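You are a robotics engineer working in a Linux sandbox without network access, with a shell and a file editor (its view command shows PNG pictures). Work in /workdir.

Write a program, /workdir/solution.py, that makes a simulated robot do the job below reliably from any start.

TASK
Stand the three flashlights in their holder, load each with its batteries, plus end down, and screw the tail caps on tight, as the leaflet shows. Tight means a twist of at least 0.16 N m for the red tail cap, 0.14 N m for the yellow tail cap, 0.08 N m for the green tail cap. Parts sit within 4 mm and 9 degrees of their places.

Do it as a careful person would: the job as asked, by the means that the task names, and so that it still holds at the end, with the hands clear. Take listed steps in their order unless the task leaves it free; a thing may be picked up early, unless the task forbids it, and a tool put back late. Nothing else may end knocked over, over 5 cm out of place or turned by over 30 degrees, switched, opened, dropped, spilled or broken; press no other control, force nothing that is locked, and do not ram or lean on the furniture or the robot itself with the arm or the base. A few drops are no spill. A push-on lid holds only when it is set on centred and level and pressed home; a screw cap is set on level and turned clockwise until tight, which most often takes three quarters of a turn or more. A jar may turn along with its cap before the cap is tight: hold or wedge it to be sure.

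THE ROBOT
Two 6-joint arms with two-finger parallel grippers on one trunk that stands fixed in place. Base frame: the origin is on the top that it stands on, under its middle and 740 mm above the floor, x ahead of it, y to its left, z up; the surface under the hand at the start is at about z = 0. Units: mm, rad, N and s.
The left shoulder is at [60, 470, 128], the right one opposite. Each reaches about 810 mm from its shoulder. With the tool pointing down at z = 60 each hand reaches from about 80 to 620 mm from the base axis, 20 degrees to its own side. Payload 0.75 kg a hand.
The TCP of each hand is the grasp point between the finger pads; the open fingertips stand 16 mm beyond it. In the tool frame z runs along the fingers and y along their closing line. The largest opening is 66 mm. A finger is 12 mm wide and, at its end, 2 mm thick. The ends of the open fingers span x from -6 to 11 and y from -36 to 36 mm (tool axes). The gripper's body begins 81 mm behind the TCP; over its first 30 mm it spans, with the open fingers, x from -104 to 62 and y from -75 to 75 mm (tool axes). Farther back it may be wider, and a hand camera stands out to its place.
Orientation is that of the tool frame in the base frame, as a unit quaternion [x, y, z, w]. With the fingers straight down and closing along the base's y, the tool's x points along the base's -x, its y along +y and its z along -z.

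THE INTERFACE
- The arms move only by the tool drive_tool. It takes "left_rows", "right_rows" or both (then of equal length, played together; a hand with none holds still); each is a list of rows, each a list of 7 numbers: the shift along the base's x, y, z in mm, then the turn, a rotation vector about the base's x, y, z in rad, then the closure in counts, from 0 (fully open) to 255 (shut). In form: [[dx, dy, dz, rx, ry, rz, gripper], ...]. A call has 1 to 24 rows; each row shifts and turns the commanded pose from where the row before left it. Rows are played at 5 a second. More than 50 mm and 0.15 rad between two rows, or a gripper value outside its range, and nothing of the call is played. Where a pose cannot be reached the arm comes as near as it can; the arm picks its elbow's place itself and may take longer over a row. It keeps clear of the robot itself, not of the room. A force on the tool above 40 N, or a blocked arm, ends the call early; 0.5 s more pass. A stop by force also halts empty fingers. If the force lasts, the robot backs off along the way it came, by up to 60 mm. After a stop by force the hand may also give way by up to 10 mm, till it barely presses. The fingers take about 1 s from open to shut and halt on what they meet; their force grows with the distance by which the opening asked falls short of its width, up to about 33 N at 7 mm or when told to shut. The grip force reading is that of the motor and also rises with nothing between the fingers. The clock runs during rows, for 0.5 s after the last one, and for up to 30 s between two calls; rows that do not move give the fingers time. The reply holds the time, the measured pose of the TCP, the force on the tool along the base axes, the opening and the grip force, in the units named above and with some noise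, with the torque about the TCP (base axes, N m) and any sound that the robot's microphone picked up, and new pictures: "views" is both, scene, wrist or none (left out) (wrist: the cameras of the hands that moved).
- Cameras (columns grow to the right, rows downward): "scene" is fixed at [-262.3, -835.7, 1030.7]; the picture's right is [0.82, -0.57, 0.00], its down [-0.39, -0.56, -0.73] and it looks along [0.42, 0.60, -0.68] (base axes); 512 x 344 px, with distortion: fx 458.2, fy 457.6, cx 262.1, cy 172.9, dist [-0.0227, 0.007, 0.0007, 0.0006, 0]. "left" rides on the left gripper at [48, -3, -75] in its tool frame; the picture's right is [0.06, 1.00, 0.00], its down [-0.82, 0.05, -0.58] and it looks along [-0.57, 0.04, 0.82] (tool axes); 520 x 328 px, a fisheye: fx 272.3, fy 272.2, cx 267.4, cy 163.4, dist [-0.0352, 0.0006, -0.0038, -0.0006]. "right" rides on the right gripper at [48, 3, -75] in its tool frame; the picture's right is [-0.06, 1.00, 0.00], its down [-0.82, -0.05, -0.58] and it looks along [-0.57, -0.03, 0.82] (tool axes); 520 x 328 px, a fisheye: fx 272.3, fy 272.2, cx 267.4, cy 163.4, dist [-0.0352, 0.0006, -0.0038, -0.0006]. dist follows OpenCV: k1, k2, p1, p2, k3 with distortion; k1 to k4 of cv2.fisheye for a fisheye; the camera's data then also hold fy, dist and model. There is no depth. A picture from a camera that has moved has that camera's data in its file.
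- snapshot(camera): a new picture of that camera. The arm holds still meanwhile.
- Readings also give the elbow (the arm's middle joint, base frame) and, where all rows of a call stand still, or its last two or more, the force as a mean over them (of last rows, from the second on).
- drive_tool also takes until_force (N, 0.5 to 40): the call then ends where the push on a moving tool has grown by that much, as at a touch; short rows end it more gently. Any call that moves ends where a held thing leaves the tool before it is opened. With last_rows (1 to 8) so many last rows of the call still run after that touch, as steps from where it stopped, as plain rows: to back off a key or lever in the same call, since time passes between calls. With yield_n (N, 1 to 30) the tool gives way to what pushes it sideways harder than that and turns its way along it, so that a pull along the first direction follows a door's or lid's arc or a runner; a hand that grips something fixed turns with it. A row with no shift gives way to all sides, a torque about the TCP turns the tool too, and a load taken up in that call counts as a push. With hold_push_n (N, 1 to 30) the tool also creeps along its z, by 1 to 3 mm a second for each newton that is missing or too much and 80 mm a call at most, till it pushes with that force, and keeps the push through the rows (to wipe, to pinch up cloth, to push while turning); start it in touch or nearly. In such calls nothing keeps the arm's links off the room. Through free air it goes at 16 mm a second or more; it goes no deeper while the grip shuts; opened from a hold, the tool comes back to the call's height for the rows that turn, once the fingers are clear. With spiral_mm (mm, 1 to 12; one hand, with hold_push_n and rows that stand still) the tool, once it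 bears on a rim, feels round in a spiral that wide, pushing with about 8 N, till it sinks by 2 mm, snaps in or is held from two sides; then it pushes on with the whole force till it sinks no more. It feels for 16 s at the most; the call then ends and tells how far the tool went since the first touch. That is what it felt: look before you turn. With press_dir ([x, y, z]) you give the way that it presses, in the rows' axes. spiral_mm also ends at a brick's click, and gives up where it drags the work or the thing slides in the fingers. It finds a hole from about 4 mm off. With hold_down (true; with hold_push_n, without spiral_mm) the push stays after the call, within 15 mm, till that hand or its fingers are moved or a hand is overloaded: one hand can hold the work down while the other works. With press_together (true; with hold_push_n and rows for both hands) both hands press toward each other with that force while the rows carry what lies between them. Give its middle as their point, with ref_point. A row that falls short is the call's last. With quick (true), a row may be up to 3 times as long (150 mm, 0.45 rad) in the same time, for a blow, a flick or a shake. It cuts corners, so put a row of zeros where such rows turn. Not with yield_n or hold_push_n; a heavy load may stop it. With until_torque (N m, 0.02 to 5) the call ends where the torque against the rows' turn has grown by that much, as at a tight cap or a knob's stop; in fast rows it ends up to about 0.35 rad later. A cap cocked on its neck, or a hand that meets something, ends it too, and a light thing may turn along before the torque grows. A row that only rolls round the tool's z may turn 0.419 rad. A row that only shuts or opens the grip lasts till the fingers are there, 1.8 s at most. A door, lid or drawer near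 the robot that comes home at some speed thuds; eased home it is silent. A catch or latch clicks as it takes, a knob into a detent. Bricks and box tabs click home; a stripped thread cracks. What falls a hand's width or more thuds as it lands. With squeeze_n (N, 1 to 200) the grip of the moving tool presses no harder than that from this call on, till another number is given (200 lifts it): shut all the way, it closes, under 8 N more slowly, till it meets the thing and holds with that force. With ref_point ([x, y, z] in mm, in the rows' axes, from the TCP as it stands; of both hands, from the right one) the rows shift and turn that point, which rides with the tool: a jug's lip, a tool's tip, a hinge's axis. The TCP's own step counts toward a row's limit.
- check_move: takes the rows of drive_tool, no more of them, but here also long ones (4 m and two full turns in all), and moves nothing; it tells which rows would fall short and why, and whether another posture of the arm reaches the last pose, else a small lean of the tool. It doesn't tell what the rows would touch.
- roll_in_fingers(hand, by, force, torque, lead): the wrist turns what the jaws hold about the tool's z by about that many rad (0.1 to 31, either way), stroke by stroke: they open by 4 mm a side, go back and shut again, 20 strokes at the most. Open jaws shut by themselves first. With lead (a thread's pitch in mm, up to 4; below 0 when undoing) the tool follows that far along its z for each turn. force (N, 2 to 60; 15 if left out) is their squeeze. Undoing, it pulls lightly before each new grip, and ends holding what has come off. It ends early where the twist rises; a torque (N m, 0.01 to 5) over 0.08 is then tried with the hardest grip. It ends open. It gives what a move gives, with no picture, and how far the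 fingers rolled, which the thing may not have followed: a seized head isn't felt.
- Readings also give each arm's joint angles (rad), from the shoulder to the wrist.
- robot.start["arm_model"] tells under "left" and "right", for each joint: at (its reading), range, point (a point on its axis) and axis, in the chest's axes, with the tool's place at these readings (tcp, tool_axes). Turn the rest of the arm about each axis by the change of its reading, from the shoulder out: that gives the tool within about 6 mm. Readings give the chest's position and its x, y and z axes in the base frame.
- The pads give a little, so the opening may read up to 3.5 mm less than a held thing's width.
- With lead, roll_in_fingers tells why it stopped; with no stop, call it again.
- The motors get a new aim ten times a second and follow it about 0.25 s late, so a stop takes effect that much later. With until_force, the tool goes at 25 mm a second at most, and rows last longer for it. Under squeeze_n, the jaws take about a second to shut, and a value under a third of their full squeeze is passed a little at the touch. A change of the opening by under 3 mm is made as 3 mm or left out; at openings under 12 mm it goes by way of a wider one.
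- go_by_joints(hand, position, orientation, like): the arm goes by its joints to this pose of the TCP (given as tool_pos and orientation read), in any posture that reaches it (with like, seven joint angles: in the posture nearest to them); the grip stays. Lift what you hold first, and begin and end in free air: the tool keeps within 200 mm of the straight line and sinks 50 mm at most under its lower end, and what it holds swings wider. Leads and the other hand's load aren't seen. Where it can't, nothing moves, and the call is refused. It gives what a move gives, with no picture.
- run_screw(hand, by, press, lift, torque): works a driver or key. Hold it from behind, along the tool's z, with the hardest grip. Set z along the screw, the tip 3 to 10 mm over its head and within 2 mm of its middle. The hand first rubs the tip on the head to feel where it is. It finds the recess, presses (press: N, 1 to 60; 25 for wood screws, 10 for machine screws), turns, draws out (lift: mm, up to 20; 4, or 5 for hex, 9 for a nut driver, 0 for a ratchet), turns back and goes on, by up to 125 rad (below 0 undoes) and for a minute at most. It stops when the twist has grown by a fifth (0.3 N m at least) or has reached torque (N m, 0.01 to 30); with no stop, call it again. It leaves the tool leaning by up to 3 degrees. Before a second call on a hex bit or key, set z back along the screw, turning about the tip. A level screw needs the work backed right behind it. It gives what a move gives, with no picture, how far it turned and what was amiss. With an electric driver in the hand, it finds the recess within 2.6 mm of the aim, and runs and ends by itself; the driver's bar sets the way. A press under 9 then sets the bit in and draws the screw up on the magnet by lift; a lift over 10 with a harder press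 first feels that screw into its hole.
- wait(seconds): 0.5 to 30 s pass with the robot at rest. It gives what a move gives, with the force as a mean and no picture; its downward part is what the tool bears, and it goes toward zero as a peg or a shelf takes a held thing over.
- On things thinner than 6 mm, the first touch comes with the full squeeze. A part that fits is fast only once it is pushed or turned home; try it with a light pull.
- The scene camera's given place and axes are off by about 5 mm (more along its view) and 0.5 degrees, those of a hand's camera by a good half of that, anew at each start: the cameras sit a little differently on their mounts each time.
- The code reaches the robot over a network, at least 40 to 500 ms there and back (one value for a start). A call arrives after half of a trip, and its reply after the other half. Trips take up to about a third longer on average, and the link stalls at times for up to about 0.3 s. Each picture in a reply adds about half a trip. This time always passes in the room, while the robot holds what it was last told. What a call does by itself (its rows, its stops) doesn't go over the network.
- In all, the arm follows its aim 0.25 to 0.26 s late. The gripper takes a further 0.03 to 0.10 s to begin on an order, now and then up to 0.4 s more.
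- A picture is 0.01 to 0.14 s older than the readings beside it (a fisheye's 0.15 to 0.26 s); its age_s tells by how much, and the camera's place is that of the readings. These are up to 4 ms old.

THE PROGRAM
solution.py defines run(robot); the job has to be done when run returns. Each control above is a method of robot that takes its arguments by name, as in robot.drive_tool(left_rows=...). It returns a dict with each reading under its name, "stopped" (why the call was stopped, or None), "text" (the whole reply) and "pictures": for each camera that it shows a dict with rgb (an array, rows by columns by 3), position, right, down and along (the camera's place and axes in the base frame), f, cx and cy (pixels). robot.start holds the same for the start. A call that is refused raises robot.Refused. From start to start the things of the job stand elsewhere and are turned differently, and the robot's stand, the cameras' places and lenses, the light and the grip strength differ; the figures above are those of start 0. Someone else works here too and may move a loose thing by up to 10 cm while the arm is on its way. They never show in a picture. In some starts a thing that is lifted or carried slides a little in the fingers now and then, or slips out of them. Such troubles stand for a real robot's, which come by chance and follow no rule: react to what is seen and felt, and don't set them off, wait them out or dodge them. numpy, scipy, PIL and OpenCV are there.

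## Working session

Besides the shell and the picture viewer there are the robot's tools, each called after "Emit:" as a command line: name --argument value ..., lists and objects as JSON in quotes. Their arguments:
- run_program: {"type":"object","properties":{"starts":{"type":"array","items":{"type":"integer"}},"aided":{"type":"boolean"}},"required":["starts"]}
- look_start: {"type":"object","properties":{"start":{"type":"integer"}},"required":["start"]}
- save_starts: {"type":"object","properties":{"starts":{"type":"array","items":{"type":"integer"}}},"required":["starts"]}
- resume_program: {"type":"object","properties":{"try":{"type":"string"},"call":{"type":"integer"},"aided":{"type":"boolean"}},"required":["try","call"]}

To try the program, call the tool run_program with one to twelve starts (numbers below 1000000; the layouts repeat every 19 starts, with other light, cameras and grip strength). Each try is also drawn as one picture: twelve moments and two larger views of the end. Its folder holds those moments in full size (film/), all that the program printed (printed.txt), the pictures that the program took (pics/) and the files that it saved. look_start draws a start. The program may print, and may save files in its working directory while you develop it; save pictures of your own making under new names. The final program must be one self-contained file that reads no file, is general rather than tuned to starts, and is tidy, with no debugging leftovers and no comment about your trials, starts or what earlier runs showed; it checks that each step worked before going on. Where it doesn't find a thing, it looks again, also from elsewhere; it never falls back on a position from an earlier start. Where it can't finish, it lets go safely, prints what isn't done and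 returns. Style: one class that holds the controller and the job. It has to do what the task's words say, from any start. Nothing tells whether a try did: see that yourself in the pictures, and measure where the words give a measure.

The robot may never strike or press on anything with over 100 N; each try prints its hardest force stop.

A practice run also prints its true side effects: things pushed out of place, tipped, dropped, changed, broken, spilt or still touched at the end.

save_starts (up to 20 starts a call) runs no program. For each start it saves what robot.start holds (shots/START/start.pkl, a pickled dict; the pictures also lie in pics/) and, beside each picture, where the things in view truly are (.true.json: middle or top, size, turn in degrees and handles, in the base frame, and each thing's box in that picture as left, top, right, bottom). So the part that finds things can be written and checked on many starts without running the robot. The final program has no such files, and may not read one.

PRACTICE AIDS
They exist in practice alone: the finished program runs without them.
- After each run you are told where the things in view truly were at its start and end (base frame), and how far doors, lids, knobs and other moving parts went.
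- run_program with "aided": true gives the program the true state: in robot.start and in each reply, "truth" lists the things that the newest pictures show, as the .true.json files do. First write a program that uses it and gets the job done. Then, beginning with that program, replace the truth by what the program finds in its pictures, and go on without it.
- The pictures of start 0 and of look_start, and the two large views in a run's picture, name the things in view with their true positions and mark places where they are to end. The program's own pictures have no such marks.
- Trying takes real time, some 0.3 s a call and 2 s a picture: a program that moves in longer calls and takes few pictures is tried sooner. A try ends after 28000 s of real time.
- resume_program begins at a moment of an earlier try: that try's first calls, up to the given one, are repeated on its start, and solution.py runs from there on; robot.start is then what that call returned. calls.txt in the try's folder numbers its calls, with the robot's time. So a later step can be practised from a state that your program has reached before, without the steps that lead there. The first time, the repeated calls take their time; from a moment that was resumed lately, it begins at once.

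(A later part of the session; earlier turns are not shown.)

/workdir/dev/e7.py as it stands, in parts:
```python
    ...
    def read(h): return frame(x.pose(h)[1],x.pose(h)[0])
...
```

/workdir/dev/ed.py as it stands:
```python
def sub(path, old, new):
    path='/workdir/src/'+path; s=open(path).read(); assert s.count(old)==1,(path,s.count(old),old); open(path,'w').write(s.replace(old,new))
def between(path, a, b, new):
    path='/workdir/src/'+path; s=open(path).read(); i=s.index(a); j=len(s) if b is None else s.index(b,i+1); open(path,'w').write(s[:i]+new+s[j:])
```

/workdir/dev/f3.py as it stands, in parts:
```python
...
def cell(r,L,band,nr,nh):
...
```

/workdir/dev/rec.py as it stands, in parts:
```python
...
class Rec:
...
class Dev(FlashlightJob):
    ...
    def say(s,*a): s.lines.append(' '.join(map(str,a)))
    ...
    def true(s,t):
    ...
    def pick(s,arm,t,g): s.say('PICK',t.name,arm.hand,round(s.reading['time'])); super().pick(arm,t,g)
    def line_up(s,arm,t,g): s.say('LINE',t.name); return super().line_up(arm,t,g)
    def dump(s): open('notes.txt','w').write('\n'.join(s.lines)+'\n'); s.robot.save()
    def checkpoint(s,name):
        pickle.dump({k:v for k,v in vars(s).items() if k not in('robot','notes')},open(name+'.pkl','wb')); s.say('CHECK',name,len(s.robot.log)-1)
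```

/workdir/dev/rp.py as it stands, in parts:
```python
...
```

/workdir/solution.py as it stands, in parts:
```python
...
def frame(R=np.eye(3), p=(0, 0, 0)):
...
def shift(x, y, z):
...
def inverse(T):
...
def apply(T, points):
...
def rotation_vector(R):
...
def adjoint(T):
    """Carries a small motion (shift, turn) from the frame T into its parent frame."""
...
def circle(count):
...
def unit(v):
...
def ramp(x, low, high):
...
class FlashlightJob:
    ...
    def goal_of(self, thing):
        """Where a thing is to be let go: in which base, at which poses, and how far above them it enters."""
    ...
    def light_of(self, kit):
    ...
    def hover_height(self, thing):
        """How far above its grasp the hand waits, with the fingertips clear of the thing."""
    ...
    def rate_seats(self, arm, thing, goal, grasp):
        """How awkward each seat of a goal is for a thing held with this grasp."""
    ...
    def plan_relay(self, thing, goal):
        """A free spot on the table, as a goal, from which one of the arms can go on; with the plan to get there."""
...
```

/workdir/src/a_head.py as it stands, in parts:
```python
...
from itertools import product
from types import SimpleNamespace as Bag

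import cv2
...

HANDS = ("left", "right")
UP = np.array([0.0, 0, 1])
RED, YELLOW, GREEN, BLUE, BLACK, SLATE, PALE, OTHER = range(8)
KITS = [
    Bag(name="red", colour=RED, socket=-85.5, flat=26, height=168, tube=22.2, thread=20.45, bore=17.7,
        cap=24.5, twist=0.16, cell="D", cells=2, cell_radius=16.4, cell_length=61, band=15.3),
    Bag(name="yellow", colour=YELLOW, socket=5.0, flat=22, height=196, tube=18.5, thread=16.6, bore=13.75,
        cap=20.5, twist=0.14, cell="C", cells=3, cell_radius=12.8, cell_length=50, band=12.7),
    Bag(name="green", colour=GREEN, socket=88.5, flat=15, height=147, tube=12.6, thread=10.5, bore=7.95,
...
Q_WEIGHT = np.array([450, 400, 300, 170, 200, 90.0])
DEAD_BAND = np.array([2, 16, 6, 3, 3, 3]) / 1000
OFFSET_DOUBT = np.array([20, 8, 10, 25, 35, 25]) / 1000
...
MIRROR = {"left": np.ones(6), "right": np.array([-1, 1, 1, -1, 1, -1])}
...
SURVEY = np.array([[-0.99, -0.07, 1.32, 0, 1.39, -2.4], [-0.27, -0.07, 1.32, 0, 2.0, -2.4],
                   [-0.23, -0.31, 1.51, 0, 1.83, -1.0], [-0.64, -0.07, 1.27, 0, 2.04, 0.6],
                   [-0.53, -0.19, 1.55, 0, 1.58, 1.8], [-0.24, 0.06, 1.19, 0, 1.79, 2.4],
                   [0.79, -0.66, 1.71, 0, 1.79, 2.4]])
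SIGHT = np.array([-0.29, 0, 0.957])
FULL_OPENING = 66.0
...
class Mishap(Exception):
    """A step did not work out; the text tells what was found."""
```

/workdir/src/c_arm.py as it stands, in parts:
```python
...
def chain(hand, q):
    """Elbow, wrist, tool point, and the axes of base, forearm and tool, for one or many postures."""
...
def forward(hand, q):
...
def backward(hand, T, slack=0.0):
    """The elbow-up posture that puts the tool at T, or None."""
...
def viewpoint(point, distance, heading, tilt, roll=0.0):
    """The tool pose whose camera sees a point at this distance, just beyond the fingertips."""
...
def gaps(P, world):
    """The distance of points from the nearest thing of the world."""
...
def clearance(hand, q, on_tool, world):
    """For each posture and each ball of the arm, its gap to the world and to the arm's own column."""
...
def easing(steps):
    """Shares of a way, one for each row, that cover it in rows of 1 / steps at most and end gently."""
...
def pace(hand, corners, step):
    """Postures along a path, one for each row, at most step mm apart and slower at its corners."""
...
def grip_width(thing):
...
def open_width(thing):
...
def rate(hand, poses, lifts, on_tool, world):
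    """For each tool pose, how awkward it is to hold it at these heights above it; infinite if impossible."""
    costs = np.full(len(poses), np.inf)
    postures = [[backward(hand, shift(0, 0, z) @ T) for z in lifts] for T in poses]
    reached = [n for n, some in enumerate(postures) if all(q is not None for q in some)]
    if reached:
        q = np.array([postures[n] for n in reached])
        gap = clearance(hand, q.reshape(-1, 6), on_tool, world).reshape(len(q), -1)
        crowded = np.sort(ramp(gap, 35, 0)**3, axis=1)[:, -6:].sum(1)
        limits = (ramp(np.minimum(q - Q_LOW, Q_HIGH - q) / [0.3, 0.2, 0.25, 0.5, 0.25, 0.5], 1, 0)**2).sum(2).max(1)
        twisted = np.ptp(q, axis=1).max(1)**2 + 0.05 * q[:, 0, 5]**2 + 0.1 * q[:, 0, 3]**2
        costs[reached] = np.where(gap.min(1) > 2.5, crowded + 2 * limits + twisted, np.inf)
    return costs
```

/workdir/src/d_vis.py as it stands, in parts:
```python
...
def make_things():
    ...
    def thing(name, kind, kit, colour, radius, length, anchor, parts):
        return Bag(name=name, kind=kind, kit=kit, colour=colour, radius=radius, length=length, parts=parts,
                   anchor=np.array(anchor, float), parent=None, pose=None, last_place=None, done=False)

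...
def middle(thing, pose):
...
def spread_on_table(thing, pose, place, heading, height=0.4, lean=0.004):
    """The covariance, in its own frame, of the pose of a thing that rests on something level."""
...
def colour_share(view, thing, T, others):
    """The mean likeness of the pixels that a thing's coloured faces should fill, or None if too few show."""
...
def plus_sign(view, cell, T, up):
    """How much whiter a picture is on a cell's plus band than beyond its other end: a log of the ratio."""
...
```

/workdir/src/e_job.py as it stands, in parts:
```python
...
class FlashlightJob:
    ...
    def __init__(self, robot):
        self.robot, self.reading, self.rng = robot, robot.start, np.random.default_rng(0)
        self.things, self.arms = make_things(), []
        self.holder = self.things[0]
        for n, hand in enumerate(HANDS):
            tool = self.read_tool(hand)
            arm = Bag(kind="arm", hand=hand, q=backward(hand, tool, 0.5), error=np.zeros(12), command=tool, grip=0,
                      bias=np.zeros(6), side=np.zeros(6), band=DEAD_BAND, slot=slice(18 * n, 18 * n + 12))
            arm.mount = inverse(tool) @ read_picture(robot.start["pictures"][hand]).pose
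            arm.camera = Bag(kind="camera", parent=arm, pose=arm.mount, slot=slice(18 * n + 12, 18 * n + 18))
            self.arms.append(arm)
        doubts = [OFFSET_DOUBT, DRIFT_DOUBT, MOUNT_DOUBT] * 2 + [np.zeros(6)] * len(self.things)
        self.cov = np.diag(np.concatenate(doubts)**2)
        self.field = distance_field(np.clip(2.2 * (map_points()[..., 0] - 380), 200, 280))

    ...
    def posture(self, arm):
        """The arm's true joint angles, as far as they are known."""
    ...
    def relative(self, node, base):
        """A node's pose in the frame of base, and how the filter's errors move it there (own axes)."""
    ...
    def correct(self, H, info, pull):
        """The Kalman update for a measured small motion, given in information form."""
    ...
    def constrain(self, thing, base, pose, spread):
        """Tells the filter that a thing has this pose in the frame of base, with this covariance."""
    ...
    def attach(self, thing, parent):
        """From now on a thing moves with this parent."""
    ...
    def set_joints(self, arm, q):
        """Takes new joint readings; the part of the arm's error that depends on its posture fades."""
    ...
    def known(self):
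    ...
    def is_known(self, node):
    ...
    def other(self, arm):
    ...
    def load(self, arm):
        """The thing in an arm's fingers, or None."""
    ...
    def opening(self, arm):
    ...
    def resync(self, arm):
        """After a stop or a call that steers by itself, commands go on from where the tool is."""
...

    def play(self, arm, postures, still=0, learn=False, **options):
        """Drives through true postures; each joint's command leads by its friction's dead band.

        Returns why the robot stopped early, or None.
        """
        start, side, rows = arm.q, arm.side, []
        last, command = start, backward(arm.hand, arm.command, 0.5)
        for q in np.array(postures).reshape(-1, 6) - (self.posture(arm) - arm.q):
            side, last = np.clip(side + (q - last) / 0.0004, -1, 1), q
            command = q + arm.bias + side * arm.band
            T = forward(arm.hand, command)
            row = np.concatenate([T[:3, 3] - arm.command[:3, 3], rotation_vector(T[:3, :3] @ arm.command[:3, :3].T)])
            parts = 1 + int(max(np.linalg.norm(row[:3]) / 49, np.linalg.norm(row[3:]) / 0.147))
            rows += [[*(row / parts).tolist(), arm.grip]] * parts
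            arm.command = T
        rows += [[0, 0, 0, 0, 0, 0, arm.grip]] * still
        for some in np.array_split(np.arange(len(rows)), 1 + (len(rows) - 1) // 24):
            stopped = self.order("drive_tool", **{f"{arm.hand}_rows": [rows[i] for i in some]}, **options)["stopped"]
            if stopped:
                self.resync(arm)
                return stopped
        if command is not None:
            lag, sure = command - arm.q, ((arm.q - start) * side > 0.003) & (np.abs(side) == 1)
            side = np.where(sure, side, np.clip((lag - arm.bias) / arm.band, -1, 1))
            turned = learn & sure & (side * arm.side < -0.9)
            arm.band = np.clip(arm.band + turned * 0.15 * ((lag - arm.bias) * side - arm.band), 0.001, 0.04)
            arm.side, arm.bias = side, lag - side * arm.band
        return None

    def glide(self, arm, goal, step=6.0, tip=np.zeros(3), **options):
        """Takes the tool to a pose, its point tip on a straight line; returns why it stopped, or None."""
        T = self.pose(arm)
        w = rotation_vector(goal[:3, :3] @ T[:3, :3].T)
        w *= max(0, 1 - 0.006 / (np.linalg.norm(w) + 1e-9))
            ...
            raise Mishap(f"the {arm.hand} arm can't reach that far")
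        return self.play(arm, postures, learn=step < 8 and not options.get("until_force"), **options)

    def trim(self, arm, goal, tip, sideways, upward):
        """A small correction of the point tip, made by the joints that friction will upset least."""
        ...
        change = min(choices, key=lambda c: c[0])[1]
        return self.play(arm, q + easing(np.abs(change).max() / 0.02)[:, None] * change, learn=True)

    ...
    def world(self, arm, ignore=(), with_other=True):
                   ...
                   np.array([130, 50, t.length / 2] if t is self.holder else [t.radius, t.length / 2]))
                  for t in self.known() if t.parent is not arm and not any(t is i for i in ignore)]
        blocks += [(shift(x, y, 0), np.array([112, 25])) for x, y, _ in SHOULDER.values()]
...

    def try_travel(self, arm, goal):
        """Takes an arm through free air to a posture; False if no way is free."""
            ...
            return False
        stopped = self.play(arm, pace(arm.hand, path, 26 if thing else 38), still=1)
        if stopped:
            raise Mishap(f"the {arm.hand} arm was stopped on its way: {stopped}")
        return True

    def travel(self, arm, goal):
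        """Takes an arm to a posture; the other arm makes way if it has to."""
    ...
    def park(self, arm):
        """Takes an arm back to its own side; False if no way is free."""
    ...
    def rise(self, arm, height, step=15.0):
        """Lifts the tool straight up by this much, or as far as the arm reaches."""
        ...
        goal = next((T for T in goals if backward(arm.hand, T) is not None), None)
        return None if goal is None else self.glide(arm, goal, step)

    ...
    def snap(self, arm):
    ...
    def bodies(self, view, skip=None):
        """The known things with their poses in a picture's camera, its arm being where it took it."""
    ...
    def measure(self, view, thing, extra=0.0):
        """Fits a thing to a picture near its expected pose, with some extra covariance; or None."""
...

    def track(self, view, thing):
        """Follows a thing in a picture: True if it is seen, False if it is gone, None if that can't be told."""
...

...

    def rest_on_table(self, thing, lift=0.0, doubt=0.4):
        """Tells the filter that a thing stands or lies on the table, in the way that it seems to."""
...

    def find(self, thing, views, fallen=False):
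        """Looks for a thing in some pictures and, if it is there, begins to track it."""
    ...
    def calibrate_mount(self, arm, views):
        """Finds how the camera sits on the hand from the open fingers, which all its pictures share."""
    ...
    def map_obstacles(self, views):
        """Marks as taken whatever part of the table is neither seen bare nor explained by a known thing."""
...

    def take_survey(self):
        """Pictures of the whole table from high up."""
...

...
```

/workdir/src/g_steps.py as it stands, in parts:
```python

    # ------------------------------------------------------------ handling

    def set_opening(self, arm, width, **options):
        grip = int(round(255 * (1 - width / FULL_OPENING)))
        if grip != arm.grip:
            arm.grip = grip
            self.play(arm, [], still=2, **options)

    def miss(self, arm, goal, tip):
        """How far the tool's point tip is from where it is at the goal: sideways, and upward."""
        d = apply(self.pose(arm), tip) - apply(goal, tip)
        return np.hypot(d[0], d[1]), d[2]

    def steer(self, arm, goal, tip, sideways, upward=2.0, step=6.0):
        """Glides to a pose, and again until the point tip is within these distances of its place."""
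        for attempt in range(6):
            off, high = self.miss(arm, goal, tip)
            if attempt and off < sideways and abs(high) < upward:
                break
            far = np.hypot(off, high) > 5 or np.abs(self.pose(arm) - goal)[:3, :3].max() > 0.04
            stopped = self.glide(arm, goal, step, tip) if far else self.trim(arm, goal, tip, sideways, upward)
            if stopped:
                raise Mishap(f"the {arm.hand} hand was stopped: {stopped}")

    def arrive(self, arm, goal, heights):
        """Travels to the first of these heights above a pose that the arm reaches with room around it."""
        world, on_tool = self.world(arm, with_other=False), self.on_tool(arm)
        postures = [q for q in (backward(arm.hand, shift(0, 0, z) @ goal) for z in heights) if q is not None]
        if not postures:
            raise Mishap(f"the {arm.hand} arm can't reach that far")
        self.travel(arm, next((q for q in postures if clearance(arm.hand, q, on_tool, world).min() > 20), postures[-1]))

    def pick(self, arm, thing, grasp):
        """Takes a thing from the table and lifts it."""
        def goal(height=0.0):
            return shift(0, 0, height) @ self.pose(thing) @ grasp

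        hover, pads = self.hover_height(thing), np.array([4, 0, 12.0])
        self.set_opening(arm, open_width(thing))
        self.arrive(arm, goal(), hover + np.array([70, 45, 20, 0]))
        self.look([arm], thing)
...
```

View /workdir/v/a.png

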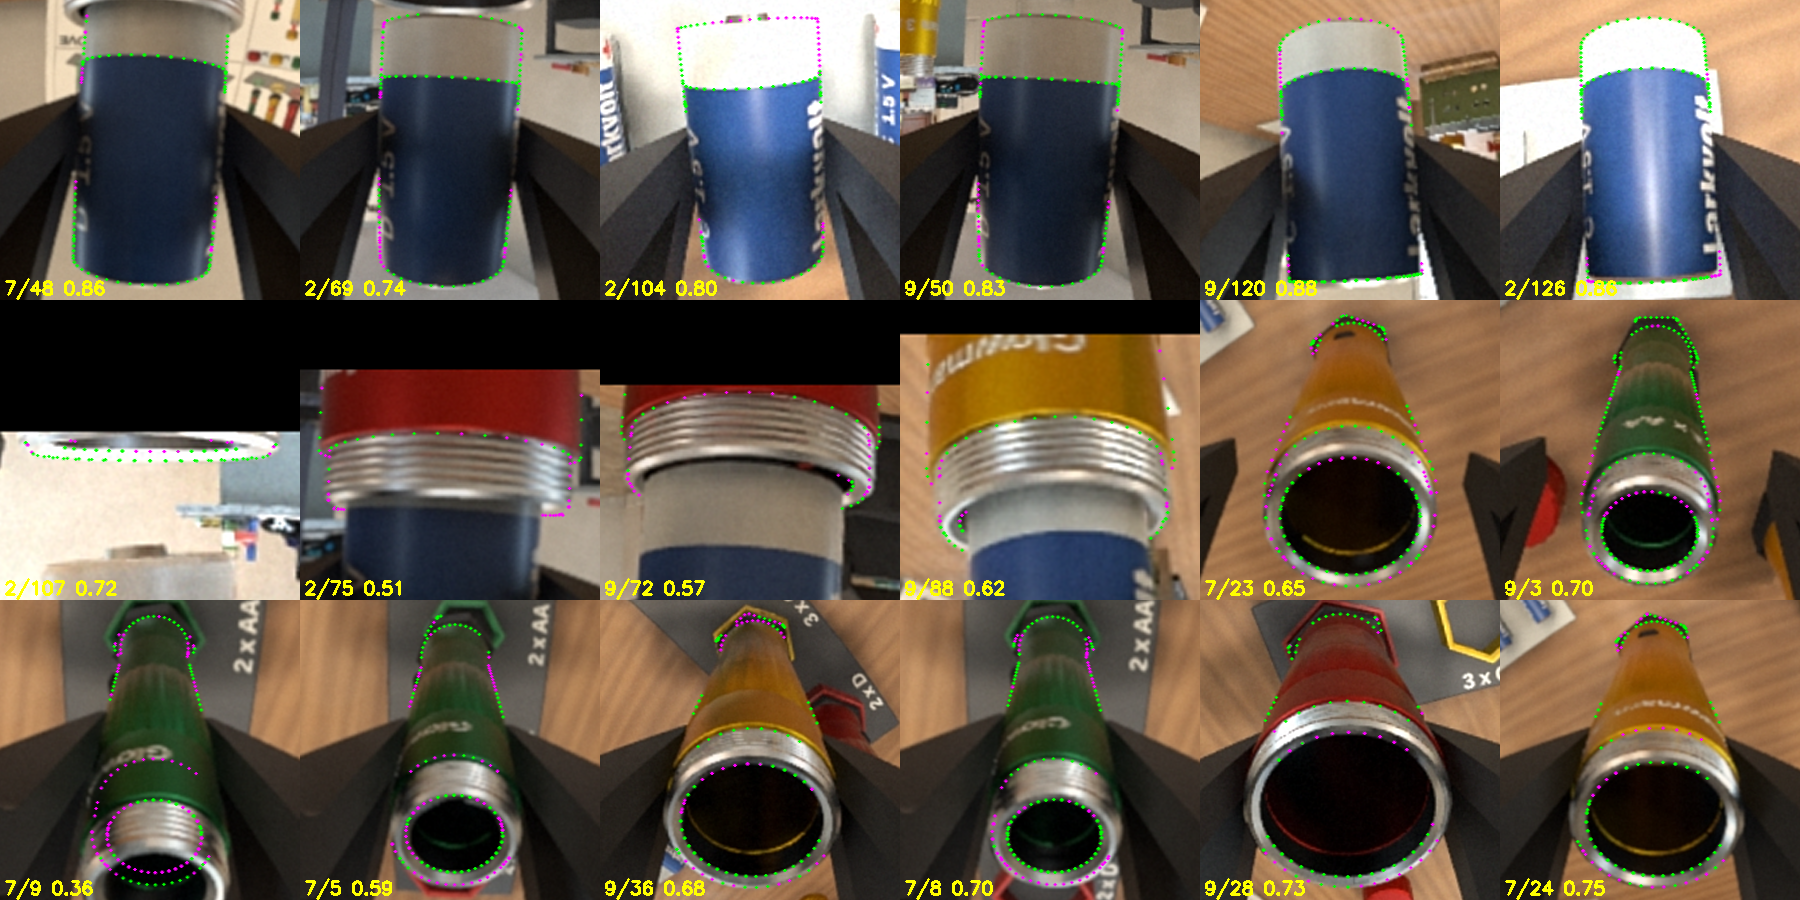

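```bash
cd /workdir/dev && python - <<'E'
from ed import *
sub('a_head.py','DEAD_BAND = np.array([2, 16, 6, 3, 3, 3]) / 1000','DEAD_BAND = np.array([[1.2, 16, 4.5, 1.5, 2.5, 0.5], [1.2, 9, 2.5, 1.5, 2.5, 0.5], [1.2, 26, 7, 1.5, 2.5, 0.5]]) / 1000')
sub('e_job.py','band=DEAD_BAND,','band=DEAD_BAND[0],')
sub('d_vis.py','last_place=None, done=False)','last_place=None, fallen=False, done=False)')
between('e_job.py','    def play(','    def glide(','''    def play(self, arm, postures, still=0, learn=False):
        """Drives through true postures; each joint's command leads by its friction's dead band."""
        start, side, rows = arm.q, arm.side, []
        last, command, run = start, backward(arm.hand, arm.command, 0.5), np.zeros(6)
        for q in np.array(postures).reshape(-1, 6) - (self.posture(arm) - arm.q):
            side, run, last = np.clip(side + (q - last) / 0.0005, -1, 1), run * (run * (q - last) >= 0) + q - last, q
            command = q + arm.bias + side * arm.band
            T = forward(arm.hand, command)
            row = np.concatenate([T[:3, 3] - arm.command[:3, 3], rotation_vector(T[:3, :3] @ arm.command[:3, :3].T)])
            parts = 1 + int(max(np.linalg.norm(row[:3]) / 49, np.linalg.norm(row[3:]) / 0.147))
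            rows += [[*(row / parts).tolist(), arm.grip]] * parts
            arm.command = T
        rows += [[0, 0, 0, 0, 0, 0, arm.grip]] * still
        for some in np.array_split(np.arange(len(rows)), 1 + (len(rows) - 1) // 24):
            stopped = self.order("drive_tool", **{f"{arm.hand}_rows": [rows[i] for i in some]})["stopped"]
            if stopped:
                self.resync(arm)
                raise Mishap(f"the {arm.hand} arm was stopped: {stopped}")
        if command is not None:
            lag, moved = command - arm.q, (arm.q - start) * side
            sure = (np.abs(side) == 1) & ((run * side > 0.04) | (moved > 0.003) & (moved < 2 * run * side + 0.02))
            side = np.where(sure, side, np.clip((lag - arm.bias) / arm.band, -1, 1))
            turned = learn & sure & (side * arm.side < -0.9) & (moved < 0.08)
            arm.band = np.clip(arm.band + turned * 0.12 * ((lag - arm.bias) * side - arm.band), *DEAD_BAND[1:])
            arm.side, arm.bias = side, lag - side * arm.band

''')
sub('e_job.py','''    def glide(self, arm, goal, step=6.0, tip=np.zeros(3), **options):
        """Takes the tool to a pose, its point tip on a straight line; returns why it stopped, or None."""''','''    def glide(self, arm, goal, step=6.0, tip=np.zeros(3), free=True):
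        """Takes the tool to a pose, its point tip on a straight line; free tells that it touches nothing."""''')
sub('e_job.py','''        return self.play(arm, postures, learn=step < 8 and not options.get("until_force"), **options)''','''        self.play(arm, postures, still=1, learn=free)''')
sub('e_job.py','''        return self.play(arm, q + easing(np.abs(change).max() / 0.02)[:, None] * change, learn=True)''','''        self.play(arm, q + easing(np.abs(change).max() / 0.02)[:, None] * change, still=1, learn=True)''')
sub('e_job.py','''        stopped = self.play(arm, pace(arm.hand, path, 26 if thing else 38), still=1)
        if stopped:
            raise Mishap(f"the {arm.hand} arm was stopped on its way: {stopped}")
''','''        self.play(arm, pace(arm.hand, path, 26 if thing else 38), still=1)
''')
sub('e_job.py','''        return None if goal is None else self.glide(arm, goal, step)''','''        if goal is not None:
            self.glide(arm, goal, step, free=False)''')
between('e_job.py','    def track(','    def rest_on_table(','''    def track(self, view, thing, wanted):
        """Follows a thing in a picture: True if it is seen, False if it is gone, None if that can't be told.

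        A wanted thing may have moved a little; any other serves as a landmark only where it fits well.
        """
        first = self.measure(view, thing)
        if first is None:
            return None
        if wanted and (first.support < 0.65 or first.surprise > 25):
            extra = self.looseness(thing)
            second = self.measure(view, thing, extra)
            if second and second.surprise < 16 and second.support > max(0.55, first.support + 0.2 * (first.surprise < 25) - 0.05):
                self.cov[thing.slot, thing.slot] += extra
                self.correct(second.H, second.info, second.pull)
                return True
        if first.support > (0.48 if wanted else 0.6) and first.surprise < (25 if wanted else 16):
            self.correct(first.H, first.info, first.pull)
            return True
        share = self.share(view, thing)
        return False if share is not None and share < 0.15 else None

    def share(self, view, thing):
        """How much of a thing's colour a picture shows where it should be; None if that place is hidden."""
        others = self.bodies(view, thing)
        ray = np.linspace(self.pose(view.arm.camera)[:3, 3], middle(thing, self.pose(thing)), 30)[:, None]
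        if (np.linalg.norm(ray - view.screens[:, :3], axis=2) < view.screens[:, 3] + 30).any():
            return None
        return colour_share(view, thing, self.relative(thing, view.arm.camera)[0], others)

    def looseness(self, thing):
        """The covariance of a small unforeseen move of a thing."""
        if thing.parent is None:
            return spread_on_table(thing, thing.pose, 8, 0.15)
        if thing.parent.kind == "arm":
            about_pads = adjoint(inverse(thing.pose) @ shift(*PADS))
            slide = np.concatenate([thing.pose[:3, 2], np.zeros(3)])
            spread = about_pads @ (np.diag(np.array([2.5, 0.2, 2.5, 0.01, 0.12, 0.01])**2) + 25 * np.outer(slide, slide)) @ about_pads.T
            return spread + np.diag([0, 0, 0, 0, 0, 0.05**2])
        return np.diag(np.array([0.6, 0.6, 2, 0.02, 0.02, 0.05])**2)

''')
sub('a_head.py','SIGHT = np.array([-0.29, 0, 0.957])','SIGHT, PADS = np.array([-0.29, 0, 0.957]), np.array([4, 0, 11.0])')
between('e_job.py','    def take_survey(',None,'''    def take_views(self, spots):
        """A picture from each spot (an arm and a posture) that can be reached."""
        views = []
        for arm, q in spots:
            self.park(self.other(arm))
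            if self.try_travel(arm, q):
                views.append(self.snap(arm))
        return views

    def find_missing(self, views):
        """Looks in some pictures for all things whose place isn't known."""
        now = [arm.q for arm in self.arms]
        for thing in sorted(self.things, key=lambda t: ("holder", "light", "cap", "cell").index(t.kind)):
            if thing.pose is None and not thing.done:
                if not self.find(thing, views, thing.fallen) and thing.last_place is not None and not thing.fallen:
                    thing.fallen = self.find(thing, views, True)
        for arm, q in zip(self.arms, now):
            self.set_joints(arm, q)

    def survey(self):
        """Finds all things and maps what else stands on the table."""
        for arm in self.arms:
            self.rise(arm, 290 - self.pose(arm)[2, 3])
        self.park(self.arms[0])
        views = self.take_views([(arm, q * MIRROR[arm.hand]) for arm in self.arms for q in SURVEY])
        now = [arm.q for arm in self.arms]
        for arm in self.arms:
            self.calibrate_mount(arm, views)
        self.find_missing(views)
        self.map_obstacles(views)
        for arm, q in zip(self.arms, now):
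            self.set_joints(arm, q)

    def search(self, thing):
        """Looks again for a missing thing: first around its last place, then all over the table."""
        def remoteness(spot):
            camera = forward(spot[0].hand, spot[1]) @ spot[0].mount
            ray = (np.array([300, 0, 0]) if thing.last_place is None else thing.last_place * [1, 1, 0]) - camera[:3, 3]
            return np.linalg.norm(ray) / 600 - unit(ray) @ unit(camera[:3, 2] + 0.2 * -camera[:3, 1]) + bool(self.load(spot[0]))

        spots = [(arm, q * MIRROR[arm.hand] + self.rng.normal(size=6) * 0.04) for arm in self.arms for q in SURVEY]
        order, views = np.argsort([remoteness(spot) for spot in spots]), []
        for some in (order[:4], order[4:]):
            views += self.take_views([spots[n] for n in sorted(some)])
            self.find_missing(views)
            if self.is_known(thing):
                return
        raise Mishap(f"the {thing.name} is nowhere to be seen")

    def forget(self, thing):
        thing.last_place, thing.parent, thing.pose = middle(thing, self.pose(thing)), None, None
        thing.fallen |= thing.kind == "cell"

    def follow(self, view, wanted=()):
        """Follows the near things in a picture, the wanted ones last; returns those that it shows."""
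        eye, seen = self.pose(view.arm.camera)[:3, 3], []
        near = [t for t in self.known() if np.linalg.norm(middle(t, self.pose(t)) - eye) < 480]
        for thing in sorted(near, key=lambda t: t in wanted):
            found = self.is_known(thing) and self.track(view, thing, thing in wanted)
            if found:
                seen.append(thing)
            elif found is False and self.is_known(thing) and thing.parent is None:
                self.forget(thing)
        return seen

    def look(self, arms, *wanted):
        """Takes a picture with each of these arms; each wanted thing has to be seen in one of them."""
        views, seen = [], []
        for arm in arms:
            views.append(self.snap(arm))
            seen += self.follow(views[-1], wanted)
        for thing in wanted:
            if thing not in seen or not self.is_known(thing):
                root = self.holder if thing.parent is self.holder else thing
                if root.parent is None and root.pose is not None:
                    self.forget(root)
                raise Mishap(f"the {thing.name} is not seen where it was expected")
        return views

    def watch(self, arm, point, blind):
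        """Brings an idle arm's camera to see a point across the direction blind; False if it can't get there."""
        poses = [viewpoint(point, *where) for where in product((190, 240, 300, 380), circle(24), (0.5, 0.75, 1.0))]
        q = np.array([self.posture(arm)] + [q for q in (backward(arm.hand, T, -0.12) for T in poses) if q is not None])
        links, world = chain(arm.hand, q), self.world(arm)
        sight = point - links.tcp - links.tool @ arm.camera.pose[:3, 3]
        ray, far = unit(sight), np.linalg.norm(sight, axis=1)
        hidden = gaps(point - np.linspace(70, 180, 12)[:, None, None] * ray, world).min(0)
        aside = np.linalg.norm(np.einsum("nij,ni->nj", links.tool, ray) - SIGHT, axis=1)
        room = clearance(arm.hand, q, self.on_tool(arm), world).min(1)
        costs = (4 * (unit(ray[:, :2]) @ unit(blind[:2]))**2 + (far / 300)**2 + 3 * (ray[:, 2] + 0.4)**2 + 2 * ramp(room, 70, 30)
                 + 3 * ramp(hidden, 25, 0) + 0.1 * q[:, 3]**2 + 0.05 * q[:, 5]**2 + 0.4 * (np.arange(len(q)) > 0)
                 + 0.5 * self.setbacks * self.rng.uniform(size=len(q)))
        costs[(room < 30) | (aside > 0.2) | (far > 400)] = np.inf
        return any(n == 0 or self.try_travel(arm, q[n]) for n in np.argsort(costs)[:4] if np.isfinite(costs[n]))
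''')
sub('e_job.py','''        self.holder = self.things[0]
''','''        self.holder, self.setbacks = self.things[0], 0
''')
sub('a_head.py','from types import SimpleNamespace as Bag\n','')
sub('a_head.py','HANDS = ("left", "right")','''
class Bag:
    """A record of named values."""

    def __init__(self, **values):
        self.__dict__.update(values)


HANDS = ("left", "right")''')
sub('e_job.py','not any(t is i for i in ignore)','t not in ignore')
sub('c_arm.py','/ [0.3, 0.2, 0.25, 0.5, 0.25, 0.5]','/ [0.3, 0.2, 0.25, 0.5, 0.5, 0.5]')
open('/workdir/src/g_steps.py','w').write('''
    # ------------------------------------------------------------ handling

    def set_opening(self, arm, width):
        grip = int(round(255 * (1 - width / FULL_OPENING)))
        if grip != arm.grip:
            arm.grip = grip
            self.play(arm, [], still=2)

    def miss(self, arm, goal, tip):
        """How far the tool's point tip is from where it is at the goal: sideways, and upward."""
        d = apply(self.pose(arm), tip) - apply(goal, tip)
        return np.hypot(d[0], d[1]), d[2]

    def steer(self, arm, goal, tip, sideways, upward=2.0, step=6.0):
        """Moves to a pose, and on until the point tip is within these distances of its place."""
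        for attempt in range(5):
            off, high = self.miss(arm, goal, tip)
            turned = np.abs(self.pose(arm) - goal)[:3, :3].max()
            if off < sideways and abs(high) < upward and turned < 0.03:
                break
            if np.hypot(off, high) > 5 or turned > 0.04:
                self.glide(arm, goal, step, tip)
            else:
                self.trim(arm, goal, tip, sideways, upward)

    def arrive(self, arm, goal, heights):
        """Travels to the first of these heights above a pose that the arm reaches with room around it."""
        world, on_tool = self.world(arm, with_other=False), self.on_tool(arm)
        postures = [q for q in (backward(arm.hand, shift(0, 0, z) @ goal) for z in heights) if q is not None]
        if not postures:
            raise Mishap(f"the {arm.hand} arm can't reach that far")
        self.travel(arm, next((q for q in postures if clearance(arm.hand, q, on_tool, world).min() > 20), postures[-1]))

    def pick(self, arm, thing, grasp):
        """Takes a thing from the table and lifts it."""
        def goal(height=0.0):
            return shift(0, 0, height) @ self.pose(thing) @ grasp

        hover = self.hover_height(thing)
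        self.set_opening(arm, open_width(thing))
        self.arrive(arm, goal(), hover + np.array([70, 45, 20, 0]))
        self.look([arm], thing)
        self.steer(arm, goal(hover), PADS, 2.5, 5.0, 10.0)
        view, = self.look([arm], thing)
        if thing.kind == "cell" and plus_sign(view, thing, self.relative(thing, arm.camera)[0], self.pose(thing)[2, :3]) < 0:
            self.forget(thing)
            raise Mishap(f"the {thing.name} has its plus end the other way")
        self.steer(arm, goal(9), PADS, 2.0, 4.0)
        self.look([arm], thing)
        self.steer(arm, goal(), PADS, 1.2, 1.2, 4.0)
        self.set_opening(arm, 0)
        if not -5 < self.opening(arm) - grip_width(thing) < 2:
            self.set_opening(arm, open_width(thing))
            raise Mishap(f"the fingers did not close on the {thing.name}")
        self.attach(thing, arm)
        self.centre_in_fingers(thing)
        self.rise(arm, 45, 8.0)
        self.look([arm], thing)

    def centre_in_fingers(self, thing):
        """Tells the filter that the closing fingers have brought a thing's axis midway between them."""
        about_pads = adjoint(inverse(thing.pose) @ shift(*PADS))
        self.cov[thing.slot, thing.slot] += about_pads @ np.diag(np.array([0.8, 3, 0.8, 0.03, 0.03, 0.03])**2) @ about_pads.T
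        axis, pinch = thing.pose[:3, 2], apply(inverse(thing.pose), PADS) * UP
        pose = frame(Rotation.align_vectors(axis * [1, 0, 1], axis)[0].as_matrix() @ thing.pose[:3, :3])
        pose[:3, 3] = apply(thing.pose, pinch) * [1, 0, 1] - apply(pose, pinch)
        normal = unit(np.cross(axis, [0, 1, 0]))
        spread = np.diag([1e4, 0.3**2, 1e4, 10, 10, 10])
        spread[3:, 3:] -= (10 - 0.015**2) * np.outer(normal, normal)
        self.constrain(thing, thing.parent, pose, about_pads @ spread @ about_pads.T)

    def least_known_way(self, thing, base):
        """The level direction in which a thing's place in a base is least known, scaled by that doubt."""
        H = self.pose(thing)[:2, :3] @ self.relative(thing, base)[1][:3]
        values, vectors = np.linalg.eigh(H @ self.cov @ H.T)
        return vectors[:, 1] * np.sqrt(values[1])

    def line_up(self, arm, thing, goal):
        """Carries a held thing to just above its goal.

        Returns the tool's pose for any height above the seat, and the arms whose cameras see it.
        """
        costs = self.rate_seats(arm, thing, goal, inverse(thing.pose))
        seat, watcher = goal.seats[np.argmin(costs)], self.other(arm)
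        eyes, watched = [arm], [thing] + [goal.base] * (goal.base is not None)
        if not np.isfinite(costs.min()):
            raise Mishap(f"the {thing.name} can't be brought to its place the way it is held")

        def tool(height):
            return self.pose(goal.base) @ shift(0, 0, height) @ seat @ inverse(thing.pose)

        self.arrive(arm, tool(goal.entry), (42, 32, 22))
        mouth = apply(self.pose(goal.base) @ seat, UP * goal.entry)
        if goal.base is not None and self.watch(watcher, mouth, mouth - self.pose(arm.camera)[:3, 3]):
            eyes.append(watcher)
        self.look(eyes, *watched)
        self.steer(arm, tool(goal.entry + 16), thing.pose[:3, 3], 2.5, 5.0)
        self.look(eyes, *watched)
        if goal.base is not None:
            self.steer(arm, tool(goal.entry + 6), thing.pose[:3, 3], 1.0, 3.0)
            for attempt in range(4):
                self.look(eyes, *watched)
                blind = self.least_known_way(thing, goal.base)
                if attempt < 2 and np.linalg.norm(blind) > 0.6 and watcher in eyes:
                    self.watch(watcher, mouth, blind)
                elif self.miss(arm, tool(0), thing.pose[:3, 3])[0] < 1.0:
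                    break
                self.steer(arm, tool(goal.entry + 6), thing.pose[:3, 3], 0.7, 3.0)
        return tool, eyes

    def insert(self, arm, thing, goal, press):
        """Lowers a held thing into its base, down to the seat and by press beyond; returns the arms that watch."""
        tool, eyes = self.line_up(arm, thing, goal)
        seated, tip = tool(0), thing.pose[:3, 3]
        for push in range(3):
            if push == 2:
                raise Mishap(f"the {thing.name} does not go in")
            self.glide(arm, shift(0, 0, goal.entry - 8) @ seated, 3.0, tip, free=False)
            if self.miss(arm, seated, tip)[1] < goal.entry - 4.5:
                break
        self.glide(arm, shift(0, 0, -press) @ seated, 4.0, tip, free=False)
        self.look(eyes, goal.base, thing)
        off, high = self.miss(arm, tool(0), thing.pose[:3, 3])
        if off > 4 or high > goal.entry - 9:
            raise Mishap(f"the {thing.name} has not gone in")
        return eyes

    def let_go(self, arm, thing, base):
        self.attach(thing, base)
        self.cov[thing.slot, thing.slot] += np.diag(np.array([1.5, 1.5, 3, 0.03, 0.03, 0.03])**2)
        self.set_opening(arm, open_width(thing))

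    def set_down(self, arm, thing, goal):
        """Stands a held thing on the table."""
        tool, _ = self.line_up(arm, thing, goal)
        self.steer(arm, tool(4), thing.pose[:3, 3], 4.0, 2.0)
        self.glide(arm, tool(-2), 2.5, thing.pose[:3, 3], free=False)
        self.let_go(arm, thing, None)
        self.rest_on_table(thing)
        self.rise(arm, self.hover_height(thing), 10.0)
        self.look([arm], thing)

    def fetch(self, thing):
        """Gets a thing into a hand that can take it to its goal, by way of the table if need be."""
        goal = self.goal_of(thing)
        if thing.parent in self.arms:
            return thing.parent, goal
        plan = self.plan(thing, self.pose(thing), goal)
        if plan is None:
            relay = self.plan_relay(thing, goal)
            if relay is None:
                raise Mishap(f"no way was found to handle the {thing.name}")
            self.pick(relay.plan.arm, thing, relay.plan.grasp)
            self.set_down(relay.plan.arm, thing, relay.goal)
            return self.fetch(thing)
        self.pick(plan.arm, thing, plan.grasp)
        return plan.arm, goal

    # ------------------------------------------------------------ the job

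    def settle(self, light):
        """Tells the filter that a flashlight, left to itself, stands upright somewhere in its socket."""
        seat = max(self.goal_of(light).seats, key=lambda T: T[:3, 0] @ light.pose[:3, 0])
        self.cov[light.slot, light.slot] += np.diag(np.array([1, 1, 2, 0.03, 0.03, 0.03])**2)
        self.constrain(light, self.holder, seat, np.diag(np.array([0.6, 0.6, 0.2, 0.002, 0.002, 0.03])**2))

    def stand_light(self, light):
        arm, goal = self.fetch(light)
        eyes = self.insert(arm, light, goal, 1.0)
        self.let_go(arm, light, self.holder)
        self.settle(light)
        light.done = True
        self.rise(arm, self.hover_height(light), 10.0)
        self.look(eyes, light)

    def load_cell(self, cell):
        arm, goal = self.fetch(cell)
        light, eyes = goal.base, self.insert(arm, cell, goal, 0.0)
        self.set_opening(arm, open_width(cell))
        if (self.share(self.snap(arm), cell) or 0) > 0.3:
            self.set_opening(arm, 0)
            raise Mishap(f"the {cell.name} does not slide down")
        cell.parent, cell.pose, cell.done = None, None, True
        if all(t.done for t in self.things if t.kind == "cell" and t.kit is cell.kit):
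            light.parts[-1].material = PALE
        self.settle(light)
        self.rise(arm, 40, 10.0)
        self.look(eyes[-1:])

    def recover(self):
        """Gets the hands into free air after a mishap, and notes what has slipped out of them."""
        for arm in self.arms:
            thing = self.load(arm)
            if thing is not None and self.opening(arm) < grip_width(thing) - 8:
                thing.fallen = True
                self.forget(thing)
                self.set_opening(arm, 30)
            if clearance(arm.hand, self.posture(arm), self.on_tool(arm), self.world(arm, with_other=False)).min() < 20:
                self.rise(arm, 45, 8.0)
        for light in self.things:
            if light.kind == "light" and light.done and self.is_known(light):
                self.settle(light)

    def carry_out(self, step, thing):
        """Does one step of the job, and tries again after a mishap."""
        for self.setbacks in range(6):
            try:
                if self.setbacks:
                    self.recover()
                if thing.done:
                    return
                for needed in (self.holder, thing):
                    if not self.is_known(needed):
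                        self.search(needed)
                return step(thing)
            except (Mishap, self.robot.Refused) as mishap:
                self.note(f"{mishap}")

    def note(self, text):
        print(text)
''')
E
cat > x2.py <<'E'
def cap_test(j,cap):
    arm, goal = j.fetch(cap)
    tool, eyes = j.line_up(arm, cap, goal)
    def tr():
        a,b=j.true(cap),j.true(goal.base)
        j.say('   TRUE',a and {k:a[k] for k in a if k not in('name','box','size')},b and (b['centre'],b['yaw'],b['tilt']), 'F',j.reading[arm.hand+'_contact_force'],j.reading[arm.hand+'_moment'],j.reading[arm.hand+'_tool_pos'],j.reading[arm.hand+'_joint angles'][-1])
    for h in (-1,-4,-8):
        j.glide(arm, tool(goal.entry+h), 2.0, cap.pose[:3,3],free=False); j.look(eyes,cap,goal.base); tr()
    j.checkpoint('on_'+cap.kit.name)
    for k in range(4):
        r=j.order('roll_in_fingers',hand=arm.hand,by=3.0,lead=1.5,torque=1.4*cap.kit.twist,force=15); j.say(r['text'].split('chest axes')[1][50:700], r['text'][:100].split('time')[0])
        j.look(eyes); tr()
    j.resync(arm); j.let_go(arm,cap,goal.base); cap.done=True
    j.rise(arm,45,10.0); j.look(eyes)
def run(robot):
    j=Dev(Rec(robot)); j.note=lambda t:(print(t),j.say('MISHAP',t))
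    try:
        j.survey()
        for k in (2,0,1): j.carry_out(j.stand_light,j.light_of(KITS[k]))
        for t in j.things:
            if t.kind=='cell': j.carry_out(j.load_cell,t)
        j.checkpoint('cells')
        for t in j.things:
            if t.kind=='cap': j.carry_out(lambda t:cap_test(j,t),t)
    finally: j.dump()
E
python - <<'E'
s=open('/workdir/dev/rec.py').read()
s=s.replace("not in('robot','notes')","not in('robot','notes','note')").replace("def line_up(","def watch(s,arm,p,b):\n        r=super().watch(arm,p,b); d=p-s.pose(arm.camera)[:3,3]; s.moves+='w%d,%.0f,%.2f '%(r,np.linalg.norm(d),abs(unit(d[:2])@unit(b[:2]))); return r\n    def line_up(")
s=s.replace("s.say('CHECK',name","s.say('CHECK',name").replace("pickle.dump({k:v for k,v in vars(s).items() if k not in('robot','notes','note')},open(name+'.pkl','wb'))","pickle.dump(flatten({k:v for k,v in vars(s).items() if k not in('robot','notes','note')}),open(name+'.pkl','wb'))")
s+='''
def flatten(state):
    """plain-data copy of the job's state (Bags become numbered dicts)"""
    table=[]; ids={}
    def go(x):
        if isinstance(x,Bag):
            if any(x is k for k in KITS): return ('KIT',KITS.index(x))
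            if id(x) not in ids: ids[id(x)]=len(table); table.append(None); table[ids[id(x)]]={k:go(v) for k,v in vars(x).items()}
            return ('BAG',ids[id(x)])
        if isinstance(x,list): return [go(v) for v in x]
        return x
    return {k:go(v) for k,v in state.items()},table
def restore(robot,path):
    state,table=pickle.load(open(path,'rb')); bags=[Bag() for _ in table]
    def go(x):
        if isinstance(x,tuple) and len(x)==2 and isinstance(x[0],str): return KITS[x[1]] if x[0]=='KIT' else bags[x[1]]
        if isinstance(x,list): return [go(v) for v in x]
        return x
    for b,d in zip(bags,table): vars(b).update({k:go(v) for k,v in d.items()})
    j=Dev.__new__(Dev); vars(j).update({k:go(v) for k,v in state.items()}); j.robot=Rec(robot); j.reading=robot.start; return j
'''
open('/workdir/dev/rec.py','w').write(s)
E
cd ..; python dev/build.py rec.py x2.py && python -m pyflakes solution.py 2>&1 | head; cat > /tmp/h.py <<'E'
E
cp solution.py /tmp/sol.py; mkdir -p runs/tmp; cp solution.py runs/tmp/; ln -sf ../015_start9/log.pkl runs/tmp/log.pkl; time python dev/rp.py tmp; head -12 /tmp/rp/notes.txt | cut -c1-200
```

```text
python3.13: No module named pyflakes
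end (38, 'snapshot')
PICK green flashlight left 73
 1 c36 l in tool [ 1.8 -1.9 250.1] op 49.0 err [2.3 1.9 0.8] tilt 0 gl0.82/2 < g2.7,-2.8 g1.1,-2.7  # hh0.85/1 rc1.00/1 D10.62/1 D20.70/1 yl0.76/0
real	0m50.415s
user	0m54.361s
sys	0m0.296s
```

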